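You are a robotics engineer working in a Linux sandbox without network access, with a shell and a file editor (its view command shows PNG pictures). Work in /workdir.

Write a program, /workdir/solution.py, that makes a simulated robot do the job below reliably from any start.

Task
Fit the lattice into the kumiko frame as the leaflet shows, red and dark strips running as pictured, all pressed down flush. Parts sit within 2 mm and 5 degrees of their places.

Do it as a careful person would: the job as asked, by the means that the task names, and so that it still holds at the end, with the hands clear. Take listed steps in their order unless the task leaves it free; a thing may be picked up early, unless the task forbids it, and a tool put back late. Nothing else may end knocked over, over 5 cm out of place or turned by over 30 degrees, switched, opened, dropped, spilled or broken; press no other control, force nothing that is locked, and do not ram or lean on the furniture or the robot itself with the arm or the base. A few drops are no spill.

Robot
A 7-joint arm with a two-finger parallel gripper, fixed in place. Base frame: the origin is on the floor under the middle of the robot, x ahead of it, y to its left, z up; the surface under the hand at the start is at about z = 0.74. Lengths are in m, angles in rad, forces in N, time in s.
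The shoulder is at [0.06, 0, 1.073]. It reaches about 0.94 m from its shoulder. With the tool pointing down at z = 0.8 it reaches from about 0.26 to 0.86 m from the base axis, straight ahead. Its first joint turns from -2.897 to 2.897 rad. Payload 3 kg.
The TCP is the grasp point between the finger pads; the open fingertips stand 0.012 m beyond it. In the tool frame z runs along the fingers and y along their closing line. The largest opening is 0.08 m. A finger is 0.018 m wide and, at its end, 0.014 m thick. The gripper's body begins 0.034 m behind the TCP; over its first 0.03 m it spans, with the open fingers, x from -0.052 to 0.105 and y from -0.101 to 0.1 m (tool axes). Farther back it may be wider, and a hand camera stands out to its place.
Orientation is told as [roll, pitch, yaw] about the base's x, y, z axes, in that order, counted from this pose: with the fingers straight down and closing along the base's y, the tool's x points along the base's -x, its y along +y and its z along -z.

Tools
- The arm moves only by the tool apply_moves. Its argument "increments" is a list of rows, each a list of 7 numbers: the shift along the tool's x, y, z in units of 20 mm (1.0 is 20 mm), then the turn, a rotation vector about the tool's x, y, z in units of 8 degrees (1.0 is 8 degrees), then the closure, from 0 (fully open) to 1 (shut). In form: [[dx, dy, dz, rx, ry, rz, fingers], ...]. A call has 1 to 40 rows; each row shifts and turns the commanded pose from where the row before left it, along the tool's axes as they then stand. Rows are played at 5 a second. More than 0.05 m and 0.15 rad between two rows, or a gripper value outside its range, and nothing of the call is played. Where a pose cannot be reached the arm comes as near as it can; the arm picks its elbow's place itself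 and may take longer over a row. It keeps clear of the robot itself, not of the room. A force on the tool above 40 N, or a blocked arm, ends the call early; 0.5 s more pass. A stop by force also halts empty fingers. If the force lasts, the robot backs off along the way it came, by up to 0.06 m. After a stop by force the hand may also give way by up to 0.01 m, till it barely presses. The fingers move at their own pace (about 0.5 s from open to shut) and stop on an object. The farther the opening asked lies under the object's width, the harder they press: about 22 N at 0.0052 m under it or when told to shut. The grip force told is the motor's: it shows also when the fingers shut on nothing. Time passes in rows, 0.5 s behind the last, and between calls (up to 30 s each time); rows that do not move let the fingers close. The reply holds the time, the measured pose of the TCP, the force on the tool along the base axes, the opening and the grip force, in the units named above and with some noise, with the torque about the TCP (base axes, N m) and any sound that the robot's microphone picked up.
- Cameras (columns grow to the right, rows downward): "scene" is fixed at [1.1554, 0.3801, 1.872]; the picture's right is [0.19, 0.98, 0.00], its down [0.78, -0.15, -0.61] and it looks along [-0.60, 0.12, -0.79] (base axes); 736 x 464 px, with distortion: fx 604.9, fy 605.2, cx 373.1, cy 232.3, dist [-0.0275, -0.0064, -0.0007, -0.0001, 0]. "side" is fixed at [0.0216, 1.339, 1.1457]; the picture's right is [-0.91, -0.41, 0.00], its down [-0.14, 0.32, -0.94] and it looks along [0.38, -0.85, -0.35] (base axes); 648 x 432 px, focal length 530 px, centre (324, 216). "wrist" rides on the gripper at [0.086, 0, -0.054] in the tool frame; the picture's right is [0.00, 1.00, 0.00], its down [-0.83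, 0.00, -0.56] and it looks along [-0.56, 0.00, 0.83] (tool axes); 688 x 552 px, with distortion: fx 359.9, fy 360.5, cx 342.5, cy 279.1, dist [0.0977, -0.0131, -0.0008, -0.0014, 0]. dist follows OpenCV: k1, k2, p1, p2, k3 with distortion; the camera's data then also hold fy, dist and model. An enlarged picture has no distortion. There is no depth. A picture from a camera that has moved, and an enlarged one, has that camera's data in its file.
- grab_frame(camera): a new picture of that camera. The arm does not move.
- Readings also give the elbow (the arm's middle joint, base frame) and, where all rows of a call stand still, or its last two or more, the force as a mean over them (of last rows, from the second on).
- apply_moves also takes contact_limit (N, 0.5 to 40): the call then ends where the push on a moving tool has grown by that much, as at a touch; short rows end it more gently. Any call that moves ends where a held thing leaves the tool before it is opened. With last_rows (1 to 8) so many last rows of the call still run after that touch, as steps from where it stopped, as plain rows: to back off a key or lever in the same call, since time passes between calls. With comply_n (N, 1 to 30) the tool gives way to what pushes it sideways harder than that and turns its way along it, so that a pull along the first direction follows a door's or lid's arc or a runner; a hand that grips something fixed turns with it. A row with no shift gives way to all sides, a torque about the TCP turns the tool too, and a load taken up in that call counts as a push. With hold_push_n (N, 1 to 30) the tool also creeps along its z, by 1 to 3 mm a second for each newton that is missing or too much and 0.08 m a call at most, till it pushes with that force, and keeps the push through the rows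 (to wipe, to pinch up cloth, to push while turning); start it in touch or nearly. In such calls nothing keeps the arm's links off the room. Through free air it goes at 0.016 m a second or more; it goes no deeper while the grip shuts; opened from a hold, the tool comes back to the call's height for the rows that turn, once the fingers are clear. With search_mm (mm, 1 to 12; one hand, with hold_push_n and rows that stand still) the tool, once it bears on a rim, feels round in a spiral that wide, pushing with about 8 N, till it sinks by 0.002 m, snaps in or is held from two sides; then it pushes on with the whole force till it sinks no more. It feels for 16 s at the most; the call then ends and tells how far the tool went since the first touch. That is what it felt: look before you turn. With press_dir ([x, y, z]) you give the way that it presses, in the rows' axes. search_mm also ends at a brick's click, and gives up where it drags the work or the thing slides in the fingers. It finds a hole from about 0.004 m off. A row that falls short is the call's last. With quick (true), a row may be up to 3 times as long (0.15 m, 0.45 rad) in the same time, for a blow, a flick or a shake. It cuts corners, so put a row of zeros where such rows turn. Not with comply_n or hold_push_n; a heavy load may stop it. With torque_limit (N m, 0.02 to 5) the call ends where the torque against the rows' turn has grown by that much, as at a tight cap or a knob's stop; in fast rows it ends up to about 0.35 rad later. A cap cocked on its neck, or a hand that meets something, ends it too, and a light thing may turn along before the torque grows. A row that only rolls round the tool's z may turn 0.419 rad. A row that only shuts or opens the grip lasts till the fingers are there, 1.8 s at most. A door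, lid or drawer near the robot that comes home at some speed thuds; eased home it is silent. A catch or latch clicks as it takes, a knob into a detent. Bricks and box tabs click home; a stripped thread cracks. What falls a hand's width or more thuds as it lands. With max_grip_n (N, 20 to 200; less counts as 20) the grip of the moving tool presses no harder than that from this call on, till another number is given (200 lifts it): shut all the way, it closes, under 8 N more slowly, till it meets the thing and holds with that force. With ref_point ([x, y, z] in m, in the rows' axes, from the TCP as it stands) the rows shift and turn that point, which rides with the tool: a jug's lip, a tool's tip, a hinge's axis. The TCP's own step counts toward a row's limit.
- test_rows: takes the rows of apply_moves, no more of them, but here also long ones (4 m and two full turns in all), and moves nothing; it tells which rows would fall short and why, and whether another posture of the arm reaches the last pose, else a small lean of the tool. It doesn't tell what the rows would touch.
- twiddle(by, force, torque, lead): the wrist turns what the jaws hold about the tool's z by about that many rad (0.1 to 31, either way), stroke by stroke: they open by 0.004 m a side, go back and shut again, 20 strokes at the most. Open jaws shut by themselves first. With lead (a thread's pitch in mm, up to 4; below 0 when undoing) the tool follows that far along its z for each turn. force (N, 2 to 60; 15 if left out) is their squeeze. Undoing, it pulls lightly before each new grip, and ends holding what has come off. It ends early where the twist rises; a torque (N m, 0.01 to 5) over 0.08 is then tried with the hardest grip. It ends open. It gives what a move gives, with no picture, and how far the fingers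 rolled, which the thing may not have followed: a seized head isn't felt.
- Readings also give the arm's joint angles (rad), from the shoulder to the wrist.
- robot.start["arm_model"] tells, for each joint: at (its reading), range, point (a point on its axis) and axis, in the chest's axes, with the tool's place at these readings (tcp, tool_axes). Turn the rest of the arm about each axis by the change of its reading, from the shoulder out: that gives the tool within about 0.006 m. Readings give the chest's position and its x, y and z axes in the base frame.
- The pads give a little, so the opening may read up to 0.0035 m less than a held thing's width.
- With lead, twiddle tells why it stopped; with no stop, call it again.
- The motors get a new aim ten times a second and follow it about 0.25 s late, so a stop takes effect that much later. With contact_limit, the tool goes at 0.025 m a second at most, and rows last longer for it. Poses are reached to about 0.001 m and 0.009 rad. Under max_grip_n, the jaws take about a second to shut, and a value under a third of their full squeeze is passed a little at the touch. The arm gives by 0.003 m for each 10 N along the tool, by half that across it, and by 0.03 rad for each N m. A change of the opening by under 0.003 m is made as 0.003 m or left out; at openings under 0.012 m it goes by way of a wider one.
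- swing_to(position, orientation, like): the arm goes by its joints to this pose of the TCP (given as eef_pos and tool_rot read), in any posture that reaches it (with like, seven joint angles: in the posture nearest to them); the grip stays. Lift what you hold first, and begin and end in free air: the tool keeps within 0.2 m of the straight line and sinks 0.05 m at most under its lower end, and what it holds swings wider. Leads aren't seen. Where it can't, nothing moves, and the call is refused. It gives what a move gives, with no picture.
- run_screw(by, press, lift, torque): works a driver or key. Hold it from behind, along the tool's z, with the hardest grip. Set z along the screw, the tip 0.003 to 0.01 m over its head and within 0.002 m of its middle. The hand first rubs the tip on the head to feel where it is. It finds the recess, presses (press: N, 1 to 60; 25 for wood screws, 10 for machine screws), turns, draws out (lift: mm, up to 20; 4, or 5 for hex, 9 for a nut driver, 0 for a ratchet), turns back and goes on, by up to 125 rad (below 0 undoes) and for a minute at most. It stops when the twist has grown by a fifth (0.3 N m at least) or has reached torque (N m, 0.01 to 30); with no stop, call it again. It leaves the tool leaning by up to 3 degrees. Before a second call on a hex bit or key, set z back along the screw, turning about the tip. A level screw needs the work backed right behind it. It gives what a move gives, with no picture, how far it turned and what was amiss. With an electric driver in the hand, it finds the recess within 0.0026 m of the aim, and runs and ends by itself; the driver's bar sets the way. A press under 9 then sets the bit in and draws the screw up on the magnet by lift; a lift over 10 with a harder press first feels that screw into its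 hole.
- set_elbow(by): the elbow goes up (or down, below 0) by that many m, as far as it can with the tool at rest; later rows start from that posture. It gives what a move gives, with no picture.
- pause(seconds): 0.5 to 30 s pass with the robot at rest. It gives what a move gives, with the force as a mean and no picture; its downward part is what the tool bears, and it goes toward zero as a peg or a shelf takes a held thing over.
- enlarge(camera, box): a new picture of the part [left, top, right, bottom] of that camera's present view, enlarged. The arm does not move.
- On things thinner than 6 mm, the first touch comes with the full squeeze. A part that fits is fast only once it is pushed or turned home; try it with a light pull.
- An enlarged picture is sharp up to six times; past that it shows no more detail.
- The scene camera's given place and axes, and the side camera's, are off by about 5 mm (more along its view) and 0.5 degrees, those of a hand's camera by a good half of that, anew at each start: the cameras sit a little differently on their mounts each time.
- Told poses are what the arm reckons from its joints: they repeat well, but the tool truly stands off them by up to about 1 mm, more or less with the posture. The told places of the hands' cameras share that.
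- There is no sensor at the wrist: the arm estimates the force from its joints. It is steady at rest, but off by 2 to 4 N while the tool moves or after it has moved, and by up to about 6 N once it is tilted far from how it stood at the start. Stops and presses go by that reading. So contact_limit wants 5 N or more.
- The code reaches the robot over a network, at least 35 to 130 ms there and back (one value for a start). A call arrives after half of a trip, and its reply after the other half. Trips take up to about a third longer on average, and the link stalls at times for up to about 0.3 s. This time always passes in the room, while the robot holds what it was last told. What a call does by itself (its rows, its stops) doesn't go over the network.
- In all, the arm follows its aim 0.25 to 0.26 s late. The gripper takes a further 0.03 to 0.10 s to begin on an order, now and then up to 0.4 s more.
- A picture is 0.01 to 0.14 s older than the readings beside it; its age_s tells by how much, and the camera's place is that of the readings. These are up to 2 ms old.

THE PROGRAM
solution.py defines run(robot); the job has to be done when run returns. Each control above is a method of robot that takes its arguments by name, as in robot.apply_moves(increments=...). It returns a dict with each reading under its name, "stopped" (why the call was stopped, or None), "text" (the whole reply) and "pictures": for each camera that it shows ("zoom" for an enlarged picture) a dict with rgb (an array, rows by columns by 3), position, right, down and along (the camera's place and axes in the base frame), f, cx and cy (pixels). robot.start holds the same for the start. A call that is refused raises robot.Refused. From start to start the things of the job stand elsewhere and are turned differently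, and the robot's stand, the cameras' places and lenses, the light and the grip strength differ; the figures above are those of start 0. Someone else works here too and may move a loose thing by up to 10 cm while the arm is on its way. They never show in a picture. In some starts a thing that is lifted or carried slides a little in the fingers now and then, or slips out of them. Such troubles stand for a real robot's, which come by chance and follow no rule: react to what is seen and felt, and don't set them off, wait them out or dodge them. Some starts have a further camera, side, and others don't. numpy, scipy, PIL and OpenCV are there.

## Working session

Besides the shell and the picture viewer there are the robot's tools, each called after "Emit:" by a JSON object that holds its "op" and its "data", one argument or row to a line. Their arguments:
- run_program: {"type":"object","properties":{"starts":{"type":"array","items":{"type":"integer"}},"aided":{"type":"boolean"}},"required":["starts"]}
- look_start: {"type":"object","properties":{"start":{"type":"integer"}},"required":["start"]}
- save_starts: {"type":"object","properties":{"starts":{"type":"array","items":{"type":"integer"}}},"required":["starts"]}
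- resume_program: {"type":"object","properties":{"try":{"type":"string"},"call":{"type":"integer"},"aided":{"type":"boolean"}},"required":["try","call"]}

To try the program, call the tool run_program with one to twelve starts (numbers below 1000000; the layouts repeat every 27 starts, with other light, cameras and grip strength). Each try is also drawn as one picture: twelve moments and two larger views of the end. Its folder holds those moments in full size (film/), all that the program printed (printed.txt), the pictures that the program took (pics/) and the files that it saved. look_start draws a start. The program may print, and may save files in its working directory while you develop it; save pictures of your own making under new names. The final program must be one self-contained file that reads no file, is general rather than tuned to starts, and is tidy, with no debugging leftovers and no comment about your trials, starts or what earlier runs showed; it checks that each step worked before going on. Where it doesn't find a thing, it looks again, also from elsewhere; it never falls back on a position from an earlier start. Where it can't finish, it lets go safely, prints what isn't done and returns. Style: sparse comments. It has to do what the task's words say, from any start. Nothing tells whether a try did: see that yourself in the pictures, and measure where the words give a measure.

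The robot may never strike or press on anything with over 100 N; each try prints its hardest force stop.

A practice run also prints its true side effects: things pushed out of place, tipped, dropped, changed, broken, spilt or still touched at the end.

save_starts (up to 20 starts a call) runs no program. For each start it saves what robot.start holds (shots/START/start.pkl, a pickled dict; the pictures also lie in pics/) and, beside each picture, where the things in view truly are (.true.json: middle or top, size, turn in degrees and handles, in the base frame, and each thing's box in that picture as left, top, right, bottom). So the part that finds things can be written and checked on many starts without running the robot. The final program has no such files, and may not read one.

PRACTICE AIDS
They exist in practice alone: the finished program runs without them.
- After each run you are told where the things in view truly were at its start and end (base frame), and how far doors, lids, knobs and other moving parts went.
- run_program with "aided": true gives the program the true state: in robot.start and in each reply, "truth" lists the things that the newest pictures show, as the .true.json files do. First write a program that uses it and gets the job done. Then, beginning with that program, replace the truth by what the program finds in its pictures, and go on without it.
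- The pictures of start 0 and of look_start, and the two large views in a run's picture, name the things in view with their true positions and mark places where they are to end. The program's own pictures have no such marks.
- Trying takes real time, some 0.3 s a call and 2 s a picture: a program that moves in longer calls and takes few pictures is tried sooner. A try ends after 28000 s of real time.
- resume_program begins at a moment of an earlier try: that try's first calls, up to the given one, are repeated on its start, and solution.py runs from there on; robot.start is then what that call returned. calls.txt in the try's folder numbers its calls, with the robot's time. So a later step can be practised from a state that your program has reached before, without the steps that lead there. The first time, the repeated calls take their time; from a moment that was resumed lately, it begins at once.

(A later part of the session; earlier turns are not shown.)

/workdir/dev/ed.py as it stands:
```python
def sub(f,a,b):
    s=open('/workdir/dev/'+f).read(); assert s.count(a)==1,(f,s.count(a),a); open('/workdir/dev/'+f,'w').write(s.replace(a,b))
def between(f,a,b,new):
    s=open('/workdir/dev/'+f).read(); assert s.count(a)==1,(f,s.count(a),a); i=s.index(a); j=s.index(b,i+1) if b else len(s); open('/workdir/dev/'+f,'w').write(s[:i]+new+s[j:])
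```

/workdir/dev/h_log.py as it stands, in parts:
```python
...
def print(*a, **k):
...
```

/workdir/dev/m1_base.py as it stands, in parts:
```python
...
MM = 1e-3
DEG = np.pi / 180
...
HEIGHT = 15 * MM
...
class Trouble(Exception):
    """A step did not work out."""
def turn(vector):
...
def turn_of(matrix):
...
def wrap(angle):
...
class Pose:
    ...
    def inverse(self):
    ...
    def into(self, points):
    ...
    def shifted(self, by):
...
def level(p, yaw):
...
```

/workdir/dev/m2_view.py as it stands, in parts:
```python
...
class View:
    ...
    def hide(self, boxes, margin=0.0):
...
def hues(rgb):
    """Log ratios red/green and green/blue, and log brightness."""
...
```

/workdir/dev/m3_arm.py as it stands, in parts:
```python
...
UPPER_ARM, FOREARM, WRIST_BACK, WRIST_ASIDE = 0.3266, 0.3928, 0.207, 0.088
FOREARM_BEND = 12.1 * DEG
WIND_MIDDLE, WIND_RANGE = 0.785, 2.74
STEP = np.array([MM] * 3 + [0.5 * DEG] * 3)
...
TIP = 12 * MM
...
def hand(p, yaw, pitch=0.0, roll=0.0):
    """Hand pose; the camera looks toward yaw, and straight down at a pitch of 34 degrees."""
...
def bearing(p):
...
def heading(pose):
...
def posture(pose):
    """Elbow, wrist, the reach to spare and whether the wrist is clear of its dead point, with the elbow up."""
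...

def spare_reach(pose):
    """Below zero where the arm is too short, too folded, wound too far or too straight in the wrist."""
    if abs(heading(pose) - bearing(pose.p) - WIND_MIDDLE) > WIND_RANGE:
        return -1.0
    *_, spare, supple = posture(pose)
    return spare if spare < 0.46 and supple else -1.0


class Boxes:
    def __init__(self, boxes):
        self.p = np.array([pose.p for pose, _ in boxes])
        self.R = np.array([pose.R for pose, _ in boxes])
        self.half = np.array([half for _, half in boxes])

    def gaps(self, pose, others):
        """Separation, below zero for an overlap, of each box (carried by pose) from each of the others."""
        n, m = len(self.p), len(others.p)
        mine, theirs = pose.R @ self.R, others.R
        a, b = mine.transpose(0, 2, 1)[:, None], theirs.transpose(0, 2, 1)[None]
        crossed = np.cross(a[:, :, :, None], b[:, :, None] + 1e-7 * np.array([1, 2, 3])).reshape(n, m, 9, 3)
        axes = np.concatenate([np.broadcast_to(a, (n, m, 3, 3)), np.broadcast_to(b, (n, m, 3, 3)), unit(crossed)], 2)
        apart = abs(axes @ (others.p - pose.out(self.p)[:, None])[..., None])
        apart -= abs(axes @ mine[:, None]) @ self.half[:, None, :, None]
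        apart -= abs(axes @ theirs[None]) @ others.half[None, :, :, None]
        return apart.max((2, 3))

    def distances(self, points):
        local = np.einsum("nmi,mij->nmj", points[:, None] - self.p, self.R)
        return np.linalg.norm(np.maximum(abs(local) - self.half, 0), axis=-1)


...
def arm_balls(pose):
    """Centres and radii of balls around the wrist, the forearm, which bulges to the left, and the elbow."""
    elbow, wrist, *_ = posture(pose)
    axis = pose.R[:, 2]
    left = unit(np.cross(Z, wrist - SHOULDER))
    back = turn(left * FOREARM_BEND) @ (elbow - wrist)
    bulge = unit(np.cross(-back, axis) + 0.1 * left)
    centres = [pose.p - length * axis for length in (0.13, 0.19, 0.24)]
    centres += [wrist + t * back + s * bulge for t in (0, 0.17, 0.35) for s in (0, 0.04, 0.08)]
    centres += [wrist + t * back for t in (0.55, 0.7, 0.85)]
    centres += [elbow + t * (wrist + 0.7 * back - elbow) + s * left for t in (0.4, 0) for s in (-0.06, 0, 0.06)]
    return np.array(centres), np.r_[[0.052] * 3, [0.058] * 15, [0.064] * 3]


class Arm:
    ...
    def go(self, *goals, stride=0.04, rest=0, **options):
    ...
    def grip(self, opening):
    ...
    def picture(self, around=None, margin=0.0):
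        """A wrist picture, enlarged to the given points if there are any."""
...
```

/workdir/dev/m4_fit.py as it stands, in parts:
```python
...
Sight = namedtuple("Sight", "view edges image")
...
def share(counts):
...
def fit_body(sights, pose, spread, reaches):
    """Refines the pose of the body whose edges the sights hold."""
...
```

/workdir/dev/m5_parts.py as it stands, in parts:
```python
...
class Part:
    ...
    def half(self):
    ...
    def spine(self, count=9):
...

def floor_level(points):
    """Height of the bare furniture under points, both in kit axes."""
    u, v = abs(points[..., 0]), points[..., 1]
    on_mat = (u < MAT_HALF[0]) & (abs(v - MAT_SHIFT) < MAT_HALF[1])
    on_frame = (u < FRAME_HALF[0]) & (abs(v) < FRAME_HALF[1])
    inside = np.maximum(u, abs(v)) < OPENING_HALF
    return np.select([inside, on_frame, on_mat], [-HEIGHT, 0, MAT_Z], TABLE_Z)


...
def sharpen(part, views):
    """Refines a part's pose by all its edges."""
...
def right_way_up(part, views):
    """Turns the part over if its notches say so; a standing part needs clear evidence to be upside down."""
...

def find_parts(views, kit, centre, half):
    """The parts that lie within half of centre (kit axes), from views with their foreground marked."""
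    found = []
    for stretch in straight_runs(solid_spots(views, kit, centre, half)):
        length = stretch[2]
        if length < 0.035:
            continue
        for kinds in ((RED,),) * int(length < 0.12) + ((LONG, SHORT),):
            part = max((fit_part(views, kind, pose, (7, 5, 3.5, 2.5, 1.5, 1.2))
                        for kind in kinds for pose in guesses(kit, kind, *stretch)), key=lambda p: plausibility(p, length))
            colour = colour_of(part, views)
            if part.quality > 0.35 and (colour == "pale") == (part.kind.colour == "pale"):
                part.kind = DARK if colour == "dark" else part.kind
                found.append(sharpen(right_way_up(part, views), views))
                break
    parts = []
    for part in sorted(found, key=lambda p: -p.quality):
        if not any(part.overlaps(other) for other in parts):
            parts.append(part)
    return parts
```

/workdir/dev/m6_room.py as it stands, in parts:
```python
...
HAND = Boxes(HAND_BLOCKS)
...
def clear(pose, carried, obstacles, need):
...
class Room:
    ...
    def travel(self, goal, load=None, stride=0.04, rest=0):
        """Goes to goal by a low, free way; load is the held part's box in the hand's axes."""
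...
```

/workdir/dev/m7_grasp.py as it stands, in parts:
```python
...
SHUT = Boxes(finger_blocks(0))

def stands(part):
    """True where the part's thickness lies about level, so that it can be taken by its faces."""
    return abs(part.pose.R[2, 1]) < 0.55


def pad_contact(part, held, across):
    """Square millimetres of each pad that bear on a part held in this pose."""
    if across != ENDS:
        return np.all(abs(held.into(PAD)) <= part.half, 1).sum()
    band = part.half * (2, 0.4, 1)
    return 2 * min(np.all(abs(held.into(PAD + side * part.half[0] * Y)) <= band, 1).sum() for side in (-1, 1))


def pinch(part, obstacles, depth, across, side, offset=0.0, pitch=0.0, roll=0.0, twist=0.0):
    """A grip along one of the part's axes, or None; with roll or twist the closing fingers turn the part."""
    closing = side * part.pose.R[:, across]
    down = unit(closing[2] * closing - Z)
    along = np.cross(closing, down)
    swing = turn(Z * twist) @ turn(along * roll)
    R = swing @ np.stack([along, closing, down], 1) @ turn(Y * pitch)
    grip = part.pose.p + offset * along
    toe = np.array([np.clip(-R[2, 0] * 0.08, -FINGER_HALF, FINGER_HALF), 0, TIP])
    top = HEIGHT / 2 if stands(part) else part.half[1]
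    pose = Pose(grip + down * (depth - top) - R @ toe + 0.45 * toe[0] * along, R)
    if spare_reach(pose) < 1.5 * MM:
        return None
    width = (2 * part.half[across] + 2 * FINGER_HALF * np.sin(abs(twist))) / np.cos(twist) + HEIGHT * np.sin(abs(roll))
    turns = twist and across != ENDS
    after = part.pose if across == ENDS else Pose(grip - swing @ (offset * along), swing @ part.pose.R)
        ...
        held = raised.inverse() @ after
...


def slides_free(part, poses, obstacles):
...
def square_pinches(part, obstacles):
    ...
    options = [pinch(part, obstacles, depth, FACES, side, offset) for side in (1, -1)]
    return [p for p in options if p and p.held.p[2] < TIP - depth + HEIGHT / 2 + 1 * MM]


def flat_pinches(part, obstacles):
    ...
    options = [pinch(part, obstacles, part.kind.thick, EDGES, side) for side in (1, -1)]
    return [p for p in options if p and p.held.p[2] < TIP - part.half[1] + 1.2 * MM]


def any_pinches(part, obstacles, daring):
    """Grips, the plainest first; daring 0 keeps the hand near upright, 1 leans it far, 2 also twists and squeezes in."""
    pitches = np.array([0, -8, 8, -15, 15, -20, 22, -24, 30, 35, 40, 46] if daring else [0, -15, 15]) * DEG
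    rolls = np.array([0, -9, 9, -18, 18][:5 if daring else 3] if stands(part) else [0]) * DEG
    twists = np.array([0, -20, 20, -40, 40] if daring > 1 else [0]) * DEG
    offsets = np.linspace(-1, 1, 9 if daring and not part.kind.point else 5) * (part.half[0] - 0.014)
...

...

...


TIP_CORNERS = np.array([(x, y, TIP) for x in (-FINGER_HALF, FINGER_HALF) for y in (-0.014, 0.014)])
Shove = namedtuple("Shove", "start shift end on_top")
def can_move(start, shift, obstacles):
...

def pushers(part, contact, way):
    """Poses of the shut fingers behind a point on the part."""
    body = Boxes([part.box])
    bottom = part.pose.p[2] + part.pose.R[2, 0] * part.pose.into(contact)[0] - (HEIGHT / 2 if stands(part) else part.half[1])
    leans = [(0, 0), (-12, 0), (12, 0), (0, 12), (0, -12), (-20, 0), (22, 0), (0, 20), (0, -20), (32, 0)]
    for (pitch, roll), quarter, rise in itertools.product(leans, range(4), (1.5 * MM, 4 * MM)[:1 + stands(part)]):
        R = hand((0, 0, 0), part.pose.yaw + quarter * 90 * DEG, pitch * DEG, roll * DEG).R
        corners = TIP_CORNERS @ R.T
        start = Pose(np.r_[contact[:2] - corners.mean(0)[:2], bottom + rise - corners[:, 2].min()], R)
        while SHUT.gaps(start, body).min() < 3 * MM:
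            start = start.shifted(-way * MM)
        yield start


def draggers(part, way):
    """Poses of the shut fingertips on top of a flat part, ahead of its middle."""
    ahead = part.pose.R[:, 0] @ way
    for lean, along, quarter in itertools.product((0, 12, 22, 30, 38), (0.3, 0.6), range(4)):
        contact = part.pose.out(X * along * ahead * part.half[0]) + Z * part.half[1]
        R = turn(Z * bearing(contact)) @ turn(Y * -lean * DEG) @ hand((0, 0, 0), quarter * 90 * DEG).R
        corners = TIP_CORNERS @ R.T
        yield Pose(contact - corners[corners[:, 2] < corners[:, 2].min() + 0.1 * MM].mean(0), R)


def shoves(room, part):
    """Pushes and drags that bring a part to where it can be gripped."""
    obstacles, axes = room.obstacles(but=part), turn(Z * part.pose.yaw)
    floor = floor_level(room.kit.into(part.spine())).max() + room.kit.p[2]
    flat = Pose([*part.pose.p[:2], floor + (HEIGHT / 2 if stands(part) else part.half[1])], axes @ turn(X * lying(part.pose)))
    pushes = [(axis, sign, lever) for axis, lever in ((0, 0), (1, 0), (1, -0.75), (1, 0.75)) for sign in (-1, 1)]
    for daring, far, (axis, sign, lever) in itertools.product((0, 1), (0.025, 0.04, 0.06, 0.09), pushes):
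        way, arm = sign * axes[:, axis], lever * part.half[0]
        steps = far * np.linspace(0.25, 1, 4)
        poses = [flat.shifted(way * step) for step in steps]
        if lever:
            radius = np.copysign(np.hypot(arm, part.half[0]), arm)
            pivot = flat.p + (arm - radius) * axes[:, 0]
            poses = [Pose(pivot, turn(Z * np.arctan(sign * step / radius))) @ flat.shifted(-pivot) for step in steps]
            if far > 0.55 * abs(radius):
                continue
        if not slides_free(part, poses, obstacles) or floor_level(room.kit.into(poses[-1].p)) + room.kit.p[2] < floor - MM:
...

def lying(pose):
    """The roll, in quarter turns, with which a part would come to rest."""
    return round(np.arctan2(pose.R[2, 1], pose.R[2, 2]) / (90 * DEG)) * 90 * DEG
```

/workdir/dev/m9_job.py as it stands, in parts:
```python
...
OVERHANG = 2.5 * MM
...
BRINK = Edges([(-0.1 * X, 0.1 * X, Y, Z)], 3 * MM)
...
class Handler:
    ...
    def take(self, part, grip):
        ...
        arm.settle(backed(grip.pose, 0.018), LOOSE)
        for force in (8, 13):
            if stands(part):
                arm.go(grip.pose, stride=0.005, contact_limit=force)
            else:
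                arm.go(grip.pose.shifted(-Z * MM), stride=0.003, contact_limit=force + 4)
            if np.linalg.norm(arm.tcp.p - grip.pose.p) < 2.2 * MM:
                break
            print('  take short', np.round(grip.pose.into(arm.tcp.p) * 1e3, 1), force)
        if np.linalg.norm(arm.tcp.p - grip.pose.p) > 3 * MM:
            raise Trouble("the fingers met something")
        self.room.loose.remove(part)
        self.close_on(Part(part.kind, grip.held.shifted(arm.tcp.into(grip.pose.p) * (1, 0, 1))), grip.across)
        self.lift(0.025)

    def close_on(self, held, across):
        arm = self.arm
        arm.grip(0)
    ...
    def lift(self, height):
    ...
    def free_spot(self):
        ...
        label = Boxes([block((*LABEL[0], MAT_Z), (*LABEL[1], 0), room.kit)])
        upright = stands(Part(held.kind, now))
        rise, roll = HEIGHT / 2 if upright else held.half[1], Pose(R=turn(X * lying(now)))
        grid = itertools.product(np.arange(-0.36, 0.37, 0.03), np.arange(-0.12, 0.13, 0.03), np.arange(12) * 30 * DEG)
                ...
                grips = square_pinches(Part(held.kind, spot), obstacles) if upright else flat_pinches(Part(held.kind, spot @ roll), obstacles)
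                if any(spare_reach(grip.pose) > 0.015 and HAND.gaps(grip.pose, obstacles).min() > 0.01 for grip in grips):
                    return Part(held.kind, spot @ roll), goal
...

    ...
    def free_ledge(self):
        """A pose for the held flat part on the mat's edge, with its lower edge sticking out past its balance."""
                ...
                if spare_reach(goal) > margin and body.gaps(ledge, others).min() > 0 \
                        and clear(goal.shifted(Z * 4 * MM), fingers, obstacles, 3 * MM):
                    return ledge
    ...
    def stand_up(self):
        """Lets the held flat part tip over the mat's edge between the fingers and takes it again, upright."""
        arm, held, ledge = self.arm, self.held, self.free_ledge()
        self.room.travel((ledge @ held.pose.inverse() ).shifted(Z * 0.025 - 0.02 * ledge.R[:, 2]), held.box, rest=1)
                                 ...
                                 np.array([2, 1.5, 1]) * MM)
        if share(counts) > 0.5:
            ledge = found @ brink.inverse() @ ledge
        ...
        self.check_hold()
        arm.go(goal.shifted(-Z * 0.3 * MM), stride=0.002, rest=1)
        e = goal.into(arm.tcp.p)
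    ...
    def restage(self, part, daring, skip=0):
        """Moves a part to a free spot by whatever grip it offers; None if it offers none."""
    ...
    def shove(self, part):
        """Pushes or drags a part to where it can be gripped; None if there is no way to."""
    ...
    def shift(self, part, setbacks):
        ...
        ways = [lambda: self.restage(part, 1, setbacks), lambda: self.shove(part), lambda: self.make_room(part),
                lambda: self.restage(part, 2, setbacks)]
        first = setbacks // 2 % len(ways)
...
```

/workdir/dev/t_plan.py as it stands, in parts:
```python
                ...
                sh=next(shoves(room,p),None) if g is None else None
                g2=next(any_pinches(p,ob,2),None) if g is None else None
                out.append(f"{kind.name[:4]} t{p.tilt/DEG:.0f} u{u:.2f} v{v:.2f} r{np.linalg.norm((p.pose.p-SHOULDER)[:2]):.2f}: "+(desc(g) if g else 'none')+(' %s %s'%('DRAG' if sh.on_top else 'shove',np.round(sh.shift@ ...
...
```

```bash
cd /workdir/dev; python3 - <<'P'
from ed import *
between('m3_arm.py','def spare_reach','class Boxes','''def overwound(pose, wrist):
    """By how much the last joint would pass its limit with the elbow up; the arm then drops its elbow."""
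    axis, ahead = pose.R[:, 2], -pose.R[:, 0]
    link = pose.p - WRIST_BACK * axis - wrist
    rough = heading(pose) - bearing(pose.p)
    wind = rough + wrap(np.arctan2(np.cross(ahead, link) @ axis, ahead @ link) - rough)
    return max(abs(wind - WIND_MIDDLE) - WIND_EASY, 0)


def spare_reach(pose):
    """Below zero where the arm is too short, too folded, wound too far or too straight in the wrist."""
    if abs(heading(pose) - bearing(pose.p) - WIND_MIDDLE) > WIND_RANGE:
        return -1.0
    _, wrist, spare, supple = posture(pose)
    return spare if spare < 0.46 and supple and overwound(pose, wrist) < 0.65 else -1.0


''')
sub('m3_arm.py','WIND_MIDDLE, WIND_RANGE = 0.785, 2.74','WIND_MIDDLE, WIND_EASY, WIND_RANGE = 0.785, 2.6, 2.74')
sub('m3_arm.py','[0.064] * 3]','[0.064 + 0.13 * overwound(pose, wrist)] * 3]')
# levelling
sub('m5_parts.py','def floor_level','''def stands(part):
    """True where the part's thickness lies about level, so that it can be taken by its faces."""
    return abs(part.pose.R[2, 1]) < 0.55


def half_rise(part):
    return HEIGHT / 2 if stands(part) else part.half[1]


def lying(pose):
    """The roll, in quarter turns, with which a part would come to rest."""
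    return Pose(R=turn(X * round(np.arctan2(pose.R[2, 1], pose.R[2, 2]) / (90 * DEG)) * 90 * DEG))


def levelled(part, kit):
    """The part's pose if it lay level on the highest surface under it."""
    floor = kit.p[2] + floor_level(kit.into(part.spine()[1:-1])).max()
    return level((*part.pose.p[:2], floor + half_rise(part)), part.pose.yaw) @ lying(part.pose)


def floor_level''')
sub('m5_parts.py','''def find_parts(views''','''def settled(part, kit):
    """A part that seems all but level is level."""
    flat = levelled(part, kit)
    sag = flat.p[2] - part.spine(2)[:, 2]
    if abs(sag.mean()) < 3.5 * MM and np.ptp(sag) < 4.5 * MM and np.linalg.norm(turn_of(flat.R.T @ part.pose.R)) < 12 * DEG:
        part.pose = flat.shifted(-Z * sag.mean() / 2)
    return part


def find_parts(views''')
sub('m5_parts.py','found.append(sharpen(right_way_up(part, views), views))','found.append(settled(sharpen(right_way_up(part, views), views), kit))')
between('m7_grasp.py','def stands(','def pad_contact','')
between('m7_grasp.py','\n\ndef lying(','','')
sub('m7_grasp.py','''    top = HEIGHT / 2 if stands(part) else part.half[1]
    pose = Pose(grip + down * (depth - top)''','''    pose = Pose(grip + down * (depth - half_rise(part))''')
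sub('m7_grasp.py','if p and p.held.p[2] < TIP - depth','if p and p.roomy and p.held.p[2] < TIP - depth')
sub('m7_grasp.py','if p and p.held.p[2] < TIP - part.half[1]','if p and p.roomy and p.held.p[2] < TIP - part.half[1]')
sub('m7_grasp.py','''daring 0 keeps the hand near upright, 1 leans it far, 2 also twists and squeezes in."""''','''daring 0 keeps the hand near upright, 1 leans it far, 2 squeezes in, 3 twists."""''')
sub('m7_grasp.py','if daring > 1 else [0]) * DEG','if daring > 2 else [0]) * DEG')
between('m7_grasp.py','def pushers','','''def pushers(part, contact, way):
    """Poses of the shut fingers behind a point on the part."""
    body = Boxes([part.box])
    bottom = part.pose.p[2] + part.pose.R[2, 0] * part.pose.into(contact)[0] - half_rise(part)
    leans = [(0, 0), (-12, 0), (12, 0), (0, 12), (0, -12), (-20, 0), (22, 0), (0, 20), (0, -20), (32, 0)]
    for rise, (pitch, roll), quarter in itertools.product((1.5 * MM, 4 * MM)[:1 + stands(part)], leans, range(4)):
        R = hand((0, 0, 0), part.pose.yaw + quarter * 90 * DEG, pitch * DEG, roll * DEG).R
        corners = TIP_CORNERS @ R.T
        start = Pose(np.r_[contact[:2] - corners.mean(0)[:2], bottom + rise - corners[:, 2].min()], R)
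        while SHUT.gaps(start, body).min() < 3 * MM:
            start = start.shifted(-way * MM)
        yield start


def draggers(part, way):
    """Poses of the shut fingertips on top of the part, ahead of its middle."""
    ahead = part.pose.R[:, 0] @ way
    yaws = (0, 180, 90, 270) if stands(part) else (0, 180, 90, 270, 30, 150, -30, 210, 60, 120, -60)
    for lean, along, yaw in itertools.product((0, 12, 22, 30, 38), (0.35, 0.65), yaws):
        contact = part.pose.out(X * along * ahead * part.half[0]) + Z * half_rise(part)
        R = turn(Z * bearing(contact)) @ turn(Y * -lean * DEG) @ hand((0, 0, 0), yaw * DEG).R
        corners = TIP_CORNERS @ R.T
        yield Pose(contact - corners[corners[:, 2] < corners[:, 2].min() + 0.1 * MM].mean(0), R)


def possible_shoves(room, part):
    """Pushes and drags that the hand can make; a push beside the middle, by lever, turns the part."""
    obstacles, flat = room.obstacles(but=part), levelled(part, room.kit)
    along = turn(Z * flat.yaw) @ X
    moves = [(0, 0), (90, 0), (90, -0.75), (90, 0.75)] + [(15, 0), (-15, 0)] * (not stands(part))
    for far, (angle, lever), sign in itertools.product((0.025, 0.04, 0.06, 0.09), moves, (-1, 1)):
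        way, arm = sign * turn(Z * angle * DEG) @ along, lever * part.half[0]
        steps = far * np.linspace(0.25, 1, 4)
        poses = [flat.shifted(way * step) for step in steps]
        if lever:
            radius = np.copysign(np.hypot(arm, part.half[0]), arm)
            pivot = flat.p + (arm - radius) * along
            poses = [Pose(pivot, turn(Z * np.arctan(sign * step / radius))) @ flat.shifted(-pivot) for step in steps]
            if far > 0.55 * abs(radius):
                continue
        ground = floor_level(room.kit.into([flat.p, poses[-1].p]))
        if ground[1] < ground[0] or not slides_free(part, poses, obstacles):
            continue
        options = []
        if angle in (0, 90):
            contact = flat.p + arm * along - (angle == 0) * part.half[0] * way
            options += [Shove(start, way * (far + 3 * MM), poses[-1], False) for start in pushers(part, contact, way)]
        if not lever and (angle == 0 or not stands(part)):
            options += [Shove(start, way * far, poses[-1], True) for start in draggers(part, way)]
        yield from itertools.islice((shove for shove in options if can_move(shove.start, shove.shift, obstacles)), 1)


def shoves(room, part):
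    """The pushes and drags after which the part can be gripped, those that lead to plain grips first."""
    obstacles = room.obstacles(but=part)
    for daring, options in enumerate(itertools.tee(possible_shoves(room, part), 3)):
        yield from (shove for shove in options if any(any_pinches(Part(part.kind, shove.end), obstacles, daring)))
''')
between('m9_job.py','''        for force in (8, 13):
            if stands(part):''','''        self.lift(0.025)''','''        for force in (8, 13):
            if stands(part):
                arm.go(grip.pose, stride=0.005, contact_limit=force)
            else:
                arm.go(grip.pose.shifted(-Z * 4 * MM), stride=0.002, contact_limit=force)
            short = arm.tcp.into(grip.pose.p)
            if short[2] < (2 if stands(part) else 0.7) * MM:
                break
            print('  take short', np.round(short * 1e3, 1), force)
        if short[2] > 3 * MM or abs(short[1]) > 3 * MM:
            raise Trouble("the fingers met something")
        self.room.loose.remove(part)
        self.close_on(Part(part.kind, grip.held.shifted(short * (1, 0, 1))), grip.across)
''')
sub('m9_job.py','''        self.lift(0.025)

    def close_on''','''        self.lift(0.025)
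        self.setbacks = [p for p in self.setbacks if np.linalg.norm(part.pose.p - p) > 0.02]

    def close_on''')
sub('m9_job.py','''        upright = stands(Part(held.kind, now))
        rise, roll = HEIGHT / 2 if upright else held.half[1], Pose(R=turn(X * lying(now)))''','''        upright, rise, roll = stands(Part(held.kind, now)), half_rise(Part(held.kind, now)), lying(now)''')
sub('m9_job.py','''                if any(spare_reach(grip.pose) > 0.015 and HAND.gaps(grip.pose, obstacles).min() > 0.01 for grip in grips):''','''                if any(spare_reach(grip.pose) > 0.015 and clear(grip.pose, SHUT, obstacles, (-1, 0.01, 0.025)) for grip in grips):''')
sub('m9_job.py','clear(goal.shifted(Z * 4 * MM), fingers, obstacles, 3 * MM):','clear(goal.shifted(Z * 5 * MM), fingers, obstacles, (3 * MM, 5 * MM, margin)):')
between('m9_job.py','''        arm, held, ledge = self.arm''','''        if share(counts) > 0.5:''','''        arm, held = self.arm, self.held
        held.pose.p[2] = TIP - held.half[1]
        ledge = self.free_ledge()
        out = -ledge.R[:, 2]
        self.room.travel((ledge @ held.pose.inverse()).shifted(Z * 0.025 - 0.025 * out), held.box, rest=1)
        view = arm.picture()
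        view.hide([(arm.tcp @ held.pose, held.half)], 2 * MM)
        brink = Pose(ledge.p - OVERHANG * out - Z * held.half[1], np.stack([np.cross(out, Z), out, Z], 1))
        green = Sight(view, BRINK, -hues(view.smooth)[..., 0].astype(np.float32))
        found, counts = fit_body([green], brink, [1e-4, 0.003, 1e-4, 1e-3, 1e-3, 0.005], np.array([2.5, 1.5, 1]) * MM)
''')
sub('m9_job.py','''        arm.go(goal.shifted(-Z * 0.3 * MM), stride=0.002, rest=1)''','''        arm.go(goal.shifted(Z * 0.3 * MM), stride=0.002, rest=1)''')
sub('m9_job.py','''                lambda: self.restage(part, 2, setbacks)]''','''                lambda: self.restage(part, 2, setbacks), lambda: self.restage(part, 3, setbacks)]''')
P
sed -i 's/g2=next(any_pinches(p,ob,2),None)/g2=next(any_pinches(p,ob,3),None)/' t_plan.py
grep -n "run 017\|def stand_up\|arm.go(goal" -A0 h_flip.py | head; sed -n 1,45p h_flip.py | cut -c1-170;  (python3 t_plan.py $(seq 0 12) > /tmp/p1.txt & python3 t_plan.py $(seq 13 26) > /tmp/p2.txt; wait); cat /tmp/p1.txt /tmp/p2.txt
```

```text
9:        arm.go(goal, stride=.003, contact_limit=6)
def run(robot):
    global OVERHANG
    job = Job(robot); room, arm = job.room, job.arm
    def topple(part):
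        job.take(part, min(square_pinches(room, part), key=lambda grip: job.awkward(grip.pose)))
        spot = job.free_spot()
        goal = spot @ Pose(Z * 3 * MM, turn(X * 27 * DEG)) @ job.held.pose.inverse()
        room.travel(goal.shifted(Z * .02), job.held.box)
        arm.go(goal, stride=.003, contact_limit=6)
        arm.grip(.04); kind = job.held.kind; job.held = None
        arm.go(arm.aim.shifted(Z * .03))
        room.loose.append(Part(kind, spot))
        return job.inspect(room.loose[-1])
    try:
        job.survey()
        if abs(room.kit.p[1]) < .2:
            arm.opening = 0
            spot = room.kit.out([0, -.22, TABLE_Z]); yaw = room.kit.yaw + np.pi / 2
            room.travel(hand(spot + Z * .06, yaw))
            for pitch, roll in ((0, 0), (-10, 0), (-20, 0), (20, 0), (35, 0), (0, 10), (0, 20), (0, 0)):
                pose = hand(spot, yaw + (np.pi / 2 if roll else 0), pitch * DEG, roll * DEG)
                low = lambda t: min(t.out([(x, y, TIP) for x in (-.009, .009) for y in (-.014, .014)])[:, 2]) - spot[2]
                pose = pose.shifted(-Z * low(pose))
                arm.go(pose.shifted(Z * .012), rest=1)
                arm.go(pose.shifted(-Z * .008), stride=.002, contact_limit=6)
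                print('touch', pitch, roll, round(low(arm.tcp) * 1e3, 2), arm.force)
                arm.go(pose.shifted(Z * .03))
        for kind in (RED, SHORT):
            part = min((p for p in room.loose if p.kind is kind and square_pinches(room, p)), key=lambda p: np.linalg.norm(p.pose.p - SHOULDER))
            part = job.inspect(part)
            for OVERHANG in np.array([3, 2, 4]) * MM:
                try:
                    if part.tilt < .1: part = topple(part)
                    print('flat', part.tilt / DEG, part.quality, 'overhang', OVERHANG)
                    job.take(part, min(flat_pinches(room, part), key=lambda grip: job.awkward(grip.pose)))
                    job.stand_up()
                    job.set_down(job.free_spot())
                    part = job.inspect(room.loose[-1])
                    print('after', part.tilt / DEG, part.quality)
                except (Trouble, ValueError) as e:
                    print('trouble', e); break
    except Exception:
        print(traceback.format_exc())
    save_log(kit=pr(room.kit), leaflet=pr(room.leaflet), mount=arm.mount)
0 3s shor t0 u0.21 v-0.11 r0.84: F o0 p-8 r18 t0 | dark t0 u0.38 v0.02 r0.83: F o0 p-24 r0 t0 | dark t0 u0.15 v0.15 r0.58: F o10 p0 r-18 t0
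1 8s dark t0 u0.30 v-0.14 r0.86: none DRAG [44. 41.] daring F o10 p-24 r-18 t20 tight
3 2s red  t0 u-0.20 v0.15 r0.55: F o-21 p30 r0 t0
4 31s long t0 u-0.13 v0.16 r0.77: none shove [-43.   2.] daring F o-79 p-20 r-18 t20 tight | dark t90 u0.24 v0.18 r0.84: none DRAG [-27. -29.] daring D o-21 p30 r0 t20
5 1s long t0 u-0.30 v0.17 r0.85: F o0 p8 r-18 t0
6 21s long t0 u0.04 v0.16 r0.82: none shove [ -3. -43.] | dark t0 u0.30 v0.15 r0.86: F o-10 p8 r18 t0
9 7s dark t0 u0.29 v-0.14 r0.86: none DRAG [-25.  -1.] daring F o21 p-24 r18 t-20
10 3s dark t90 u0.30 v0.18 r0.87: none
12 1s red  t0 u-0.28 v-0.14 r0.84: F o-21 p8 r-18 t0
13 5s red  t90 u-0.26 v-0.17 r0.83: none DRAG [24. -6.] daring E o6 p22 r0 t0 tight | dark t0 u0.35 v-0.09 r0.84: F o0 p-8 r-18 t0
14 2s shor t0 u0.31 v0.16 r0.88: F o-72 p15 r-18 t0
16 2s red  t90 u-0.24 v0.18 r0.86: none DRAG [ 22. -34.] daring D o21 p-15 r0 t-20 | dark t0 u0.23 v0.16 r0.87: F o-21 p15 r18 t0
18 3s red  t0 u-0.27 v-0.15 r0.85: F o10 p-24 r0 t0
19 1s long t0 u-0.15 v0.14 r0.74: F o0 p0 r18 t0
20 4s red  t90 u-0.27 v0.18 r0.81: none DRAG [-25.   3.] daring E o-3 p8 r0 t5 tight
22 24s shor t0 u0.12 v-0.02 r0.63: none shove [ -1. -28.] daring F o72 p0 r0 t0 tight
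23 7s red  t0 u-0.26 v0.17 r0.52: F o-21 p30 r0 t0 | red  t90 u-0.29 v-0.16 r0.84: none DRAG [24. -5.] daring E o0 p-20 r0 t0 tight | dark t0 u0.34 v-0.11 r0.85: E o0 p35 r0 t0
24 1s shor t0 u0.32 v0.17 r0.89: F o36 p-20 r-18 t0
25 4s red  t90 u-0.27 v0.20 r0.82: none daring D o0 p35 r0 t0 tight
26 7s dark t0 u0.30 v-0.14 r0.86: none DRAG [33. 23.] daring F o0 p-24 r-18 t20 tight
```

```bash
cd /workdir/dev; ls; wc -l m*.py h_*.py; cat build.sh; cat rep.sh
```

```text
build.sh
dv.py
e1.py
e2.py
e3.py
e4.py
ed.py
fitframe.py
h_arm.py
h_flip.py
h_hard.py
h_ins.py
h_log.py
h_run.py
h_survey.py
m1_base.py
m2_view.py
m3_arm.py
m4_fit.py
m5_parts.py
m6_room.py
m7_grasp.py
m8_hold.py
m9_job.py
mont.py
rep.sh
t_arm.py
t_bars.py
t_blk.py
t_cal.py
t_far.py
t_far2.py
t_held.py
t_kit.py
t_map.py
t_parts.py
t_plan.py
t_show.py
t_tr.py
t_why.py
x_core.py
   98 m1_base.py
  119 m2_view.py
  235 m3_arm.py
  164 m4_fit.py
  266 m5_parts.py
  224 m6_room.py
  159 m7_grasp.py
   74 m8_hold.py
  458 m9_job.py
   15 mont.py
   13 h_arm.py
   44 h_flip.py
   20 h_hard.py
   42 h_ins.py
   31 h_log.py
   13 h_run.py
   11 h_survey.py
 1986 total
#!/bin/bash
# build.sh [hook files...]: concatenates the modules (and dev-only hooks) into solution.py
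cd /workdir/dev
python3 - "$@" <<'P'
import sys,glob
parts=[open(f).read().strip('\n') for f in sorted(glob.glob('m[0-9]_*.py'))+sys.argv[1:]]
open('../solution.py','w').write('\n\n\n'.join(parts)+'\n')
P
python3 -m py_compile ../solution.py && wc -l ../solution.py
#!/bin/bash
# rep.sh RUN [lines]: unusual lines of each try
for f in /workdir/runs/$1*/out.txt; do echo "== $(basename $(dirname $f)) inserts $(grep -c '^  insert' $f)"
grep -v "as much as was asked\|^   press 15 -\?0\.[0-7]\|^  inspect.*tilt [0-3] q 0.[6-9]\|^   shows\|^  rest.*q \(0.[7-9].\|1.00\) 0.[5-9]\|^  insert.* -\?[0-8]\.[0-9]* *\] force .0 swing -\?[012] " $f | cut -c1-130 | head -${2:-25}; done
```

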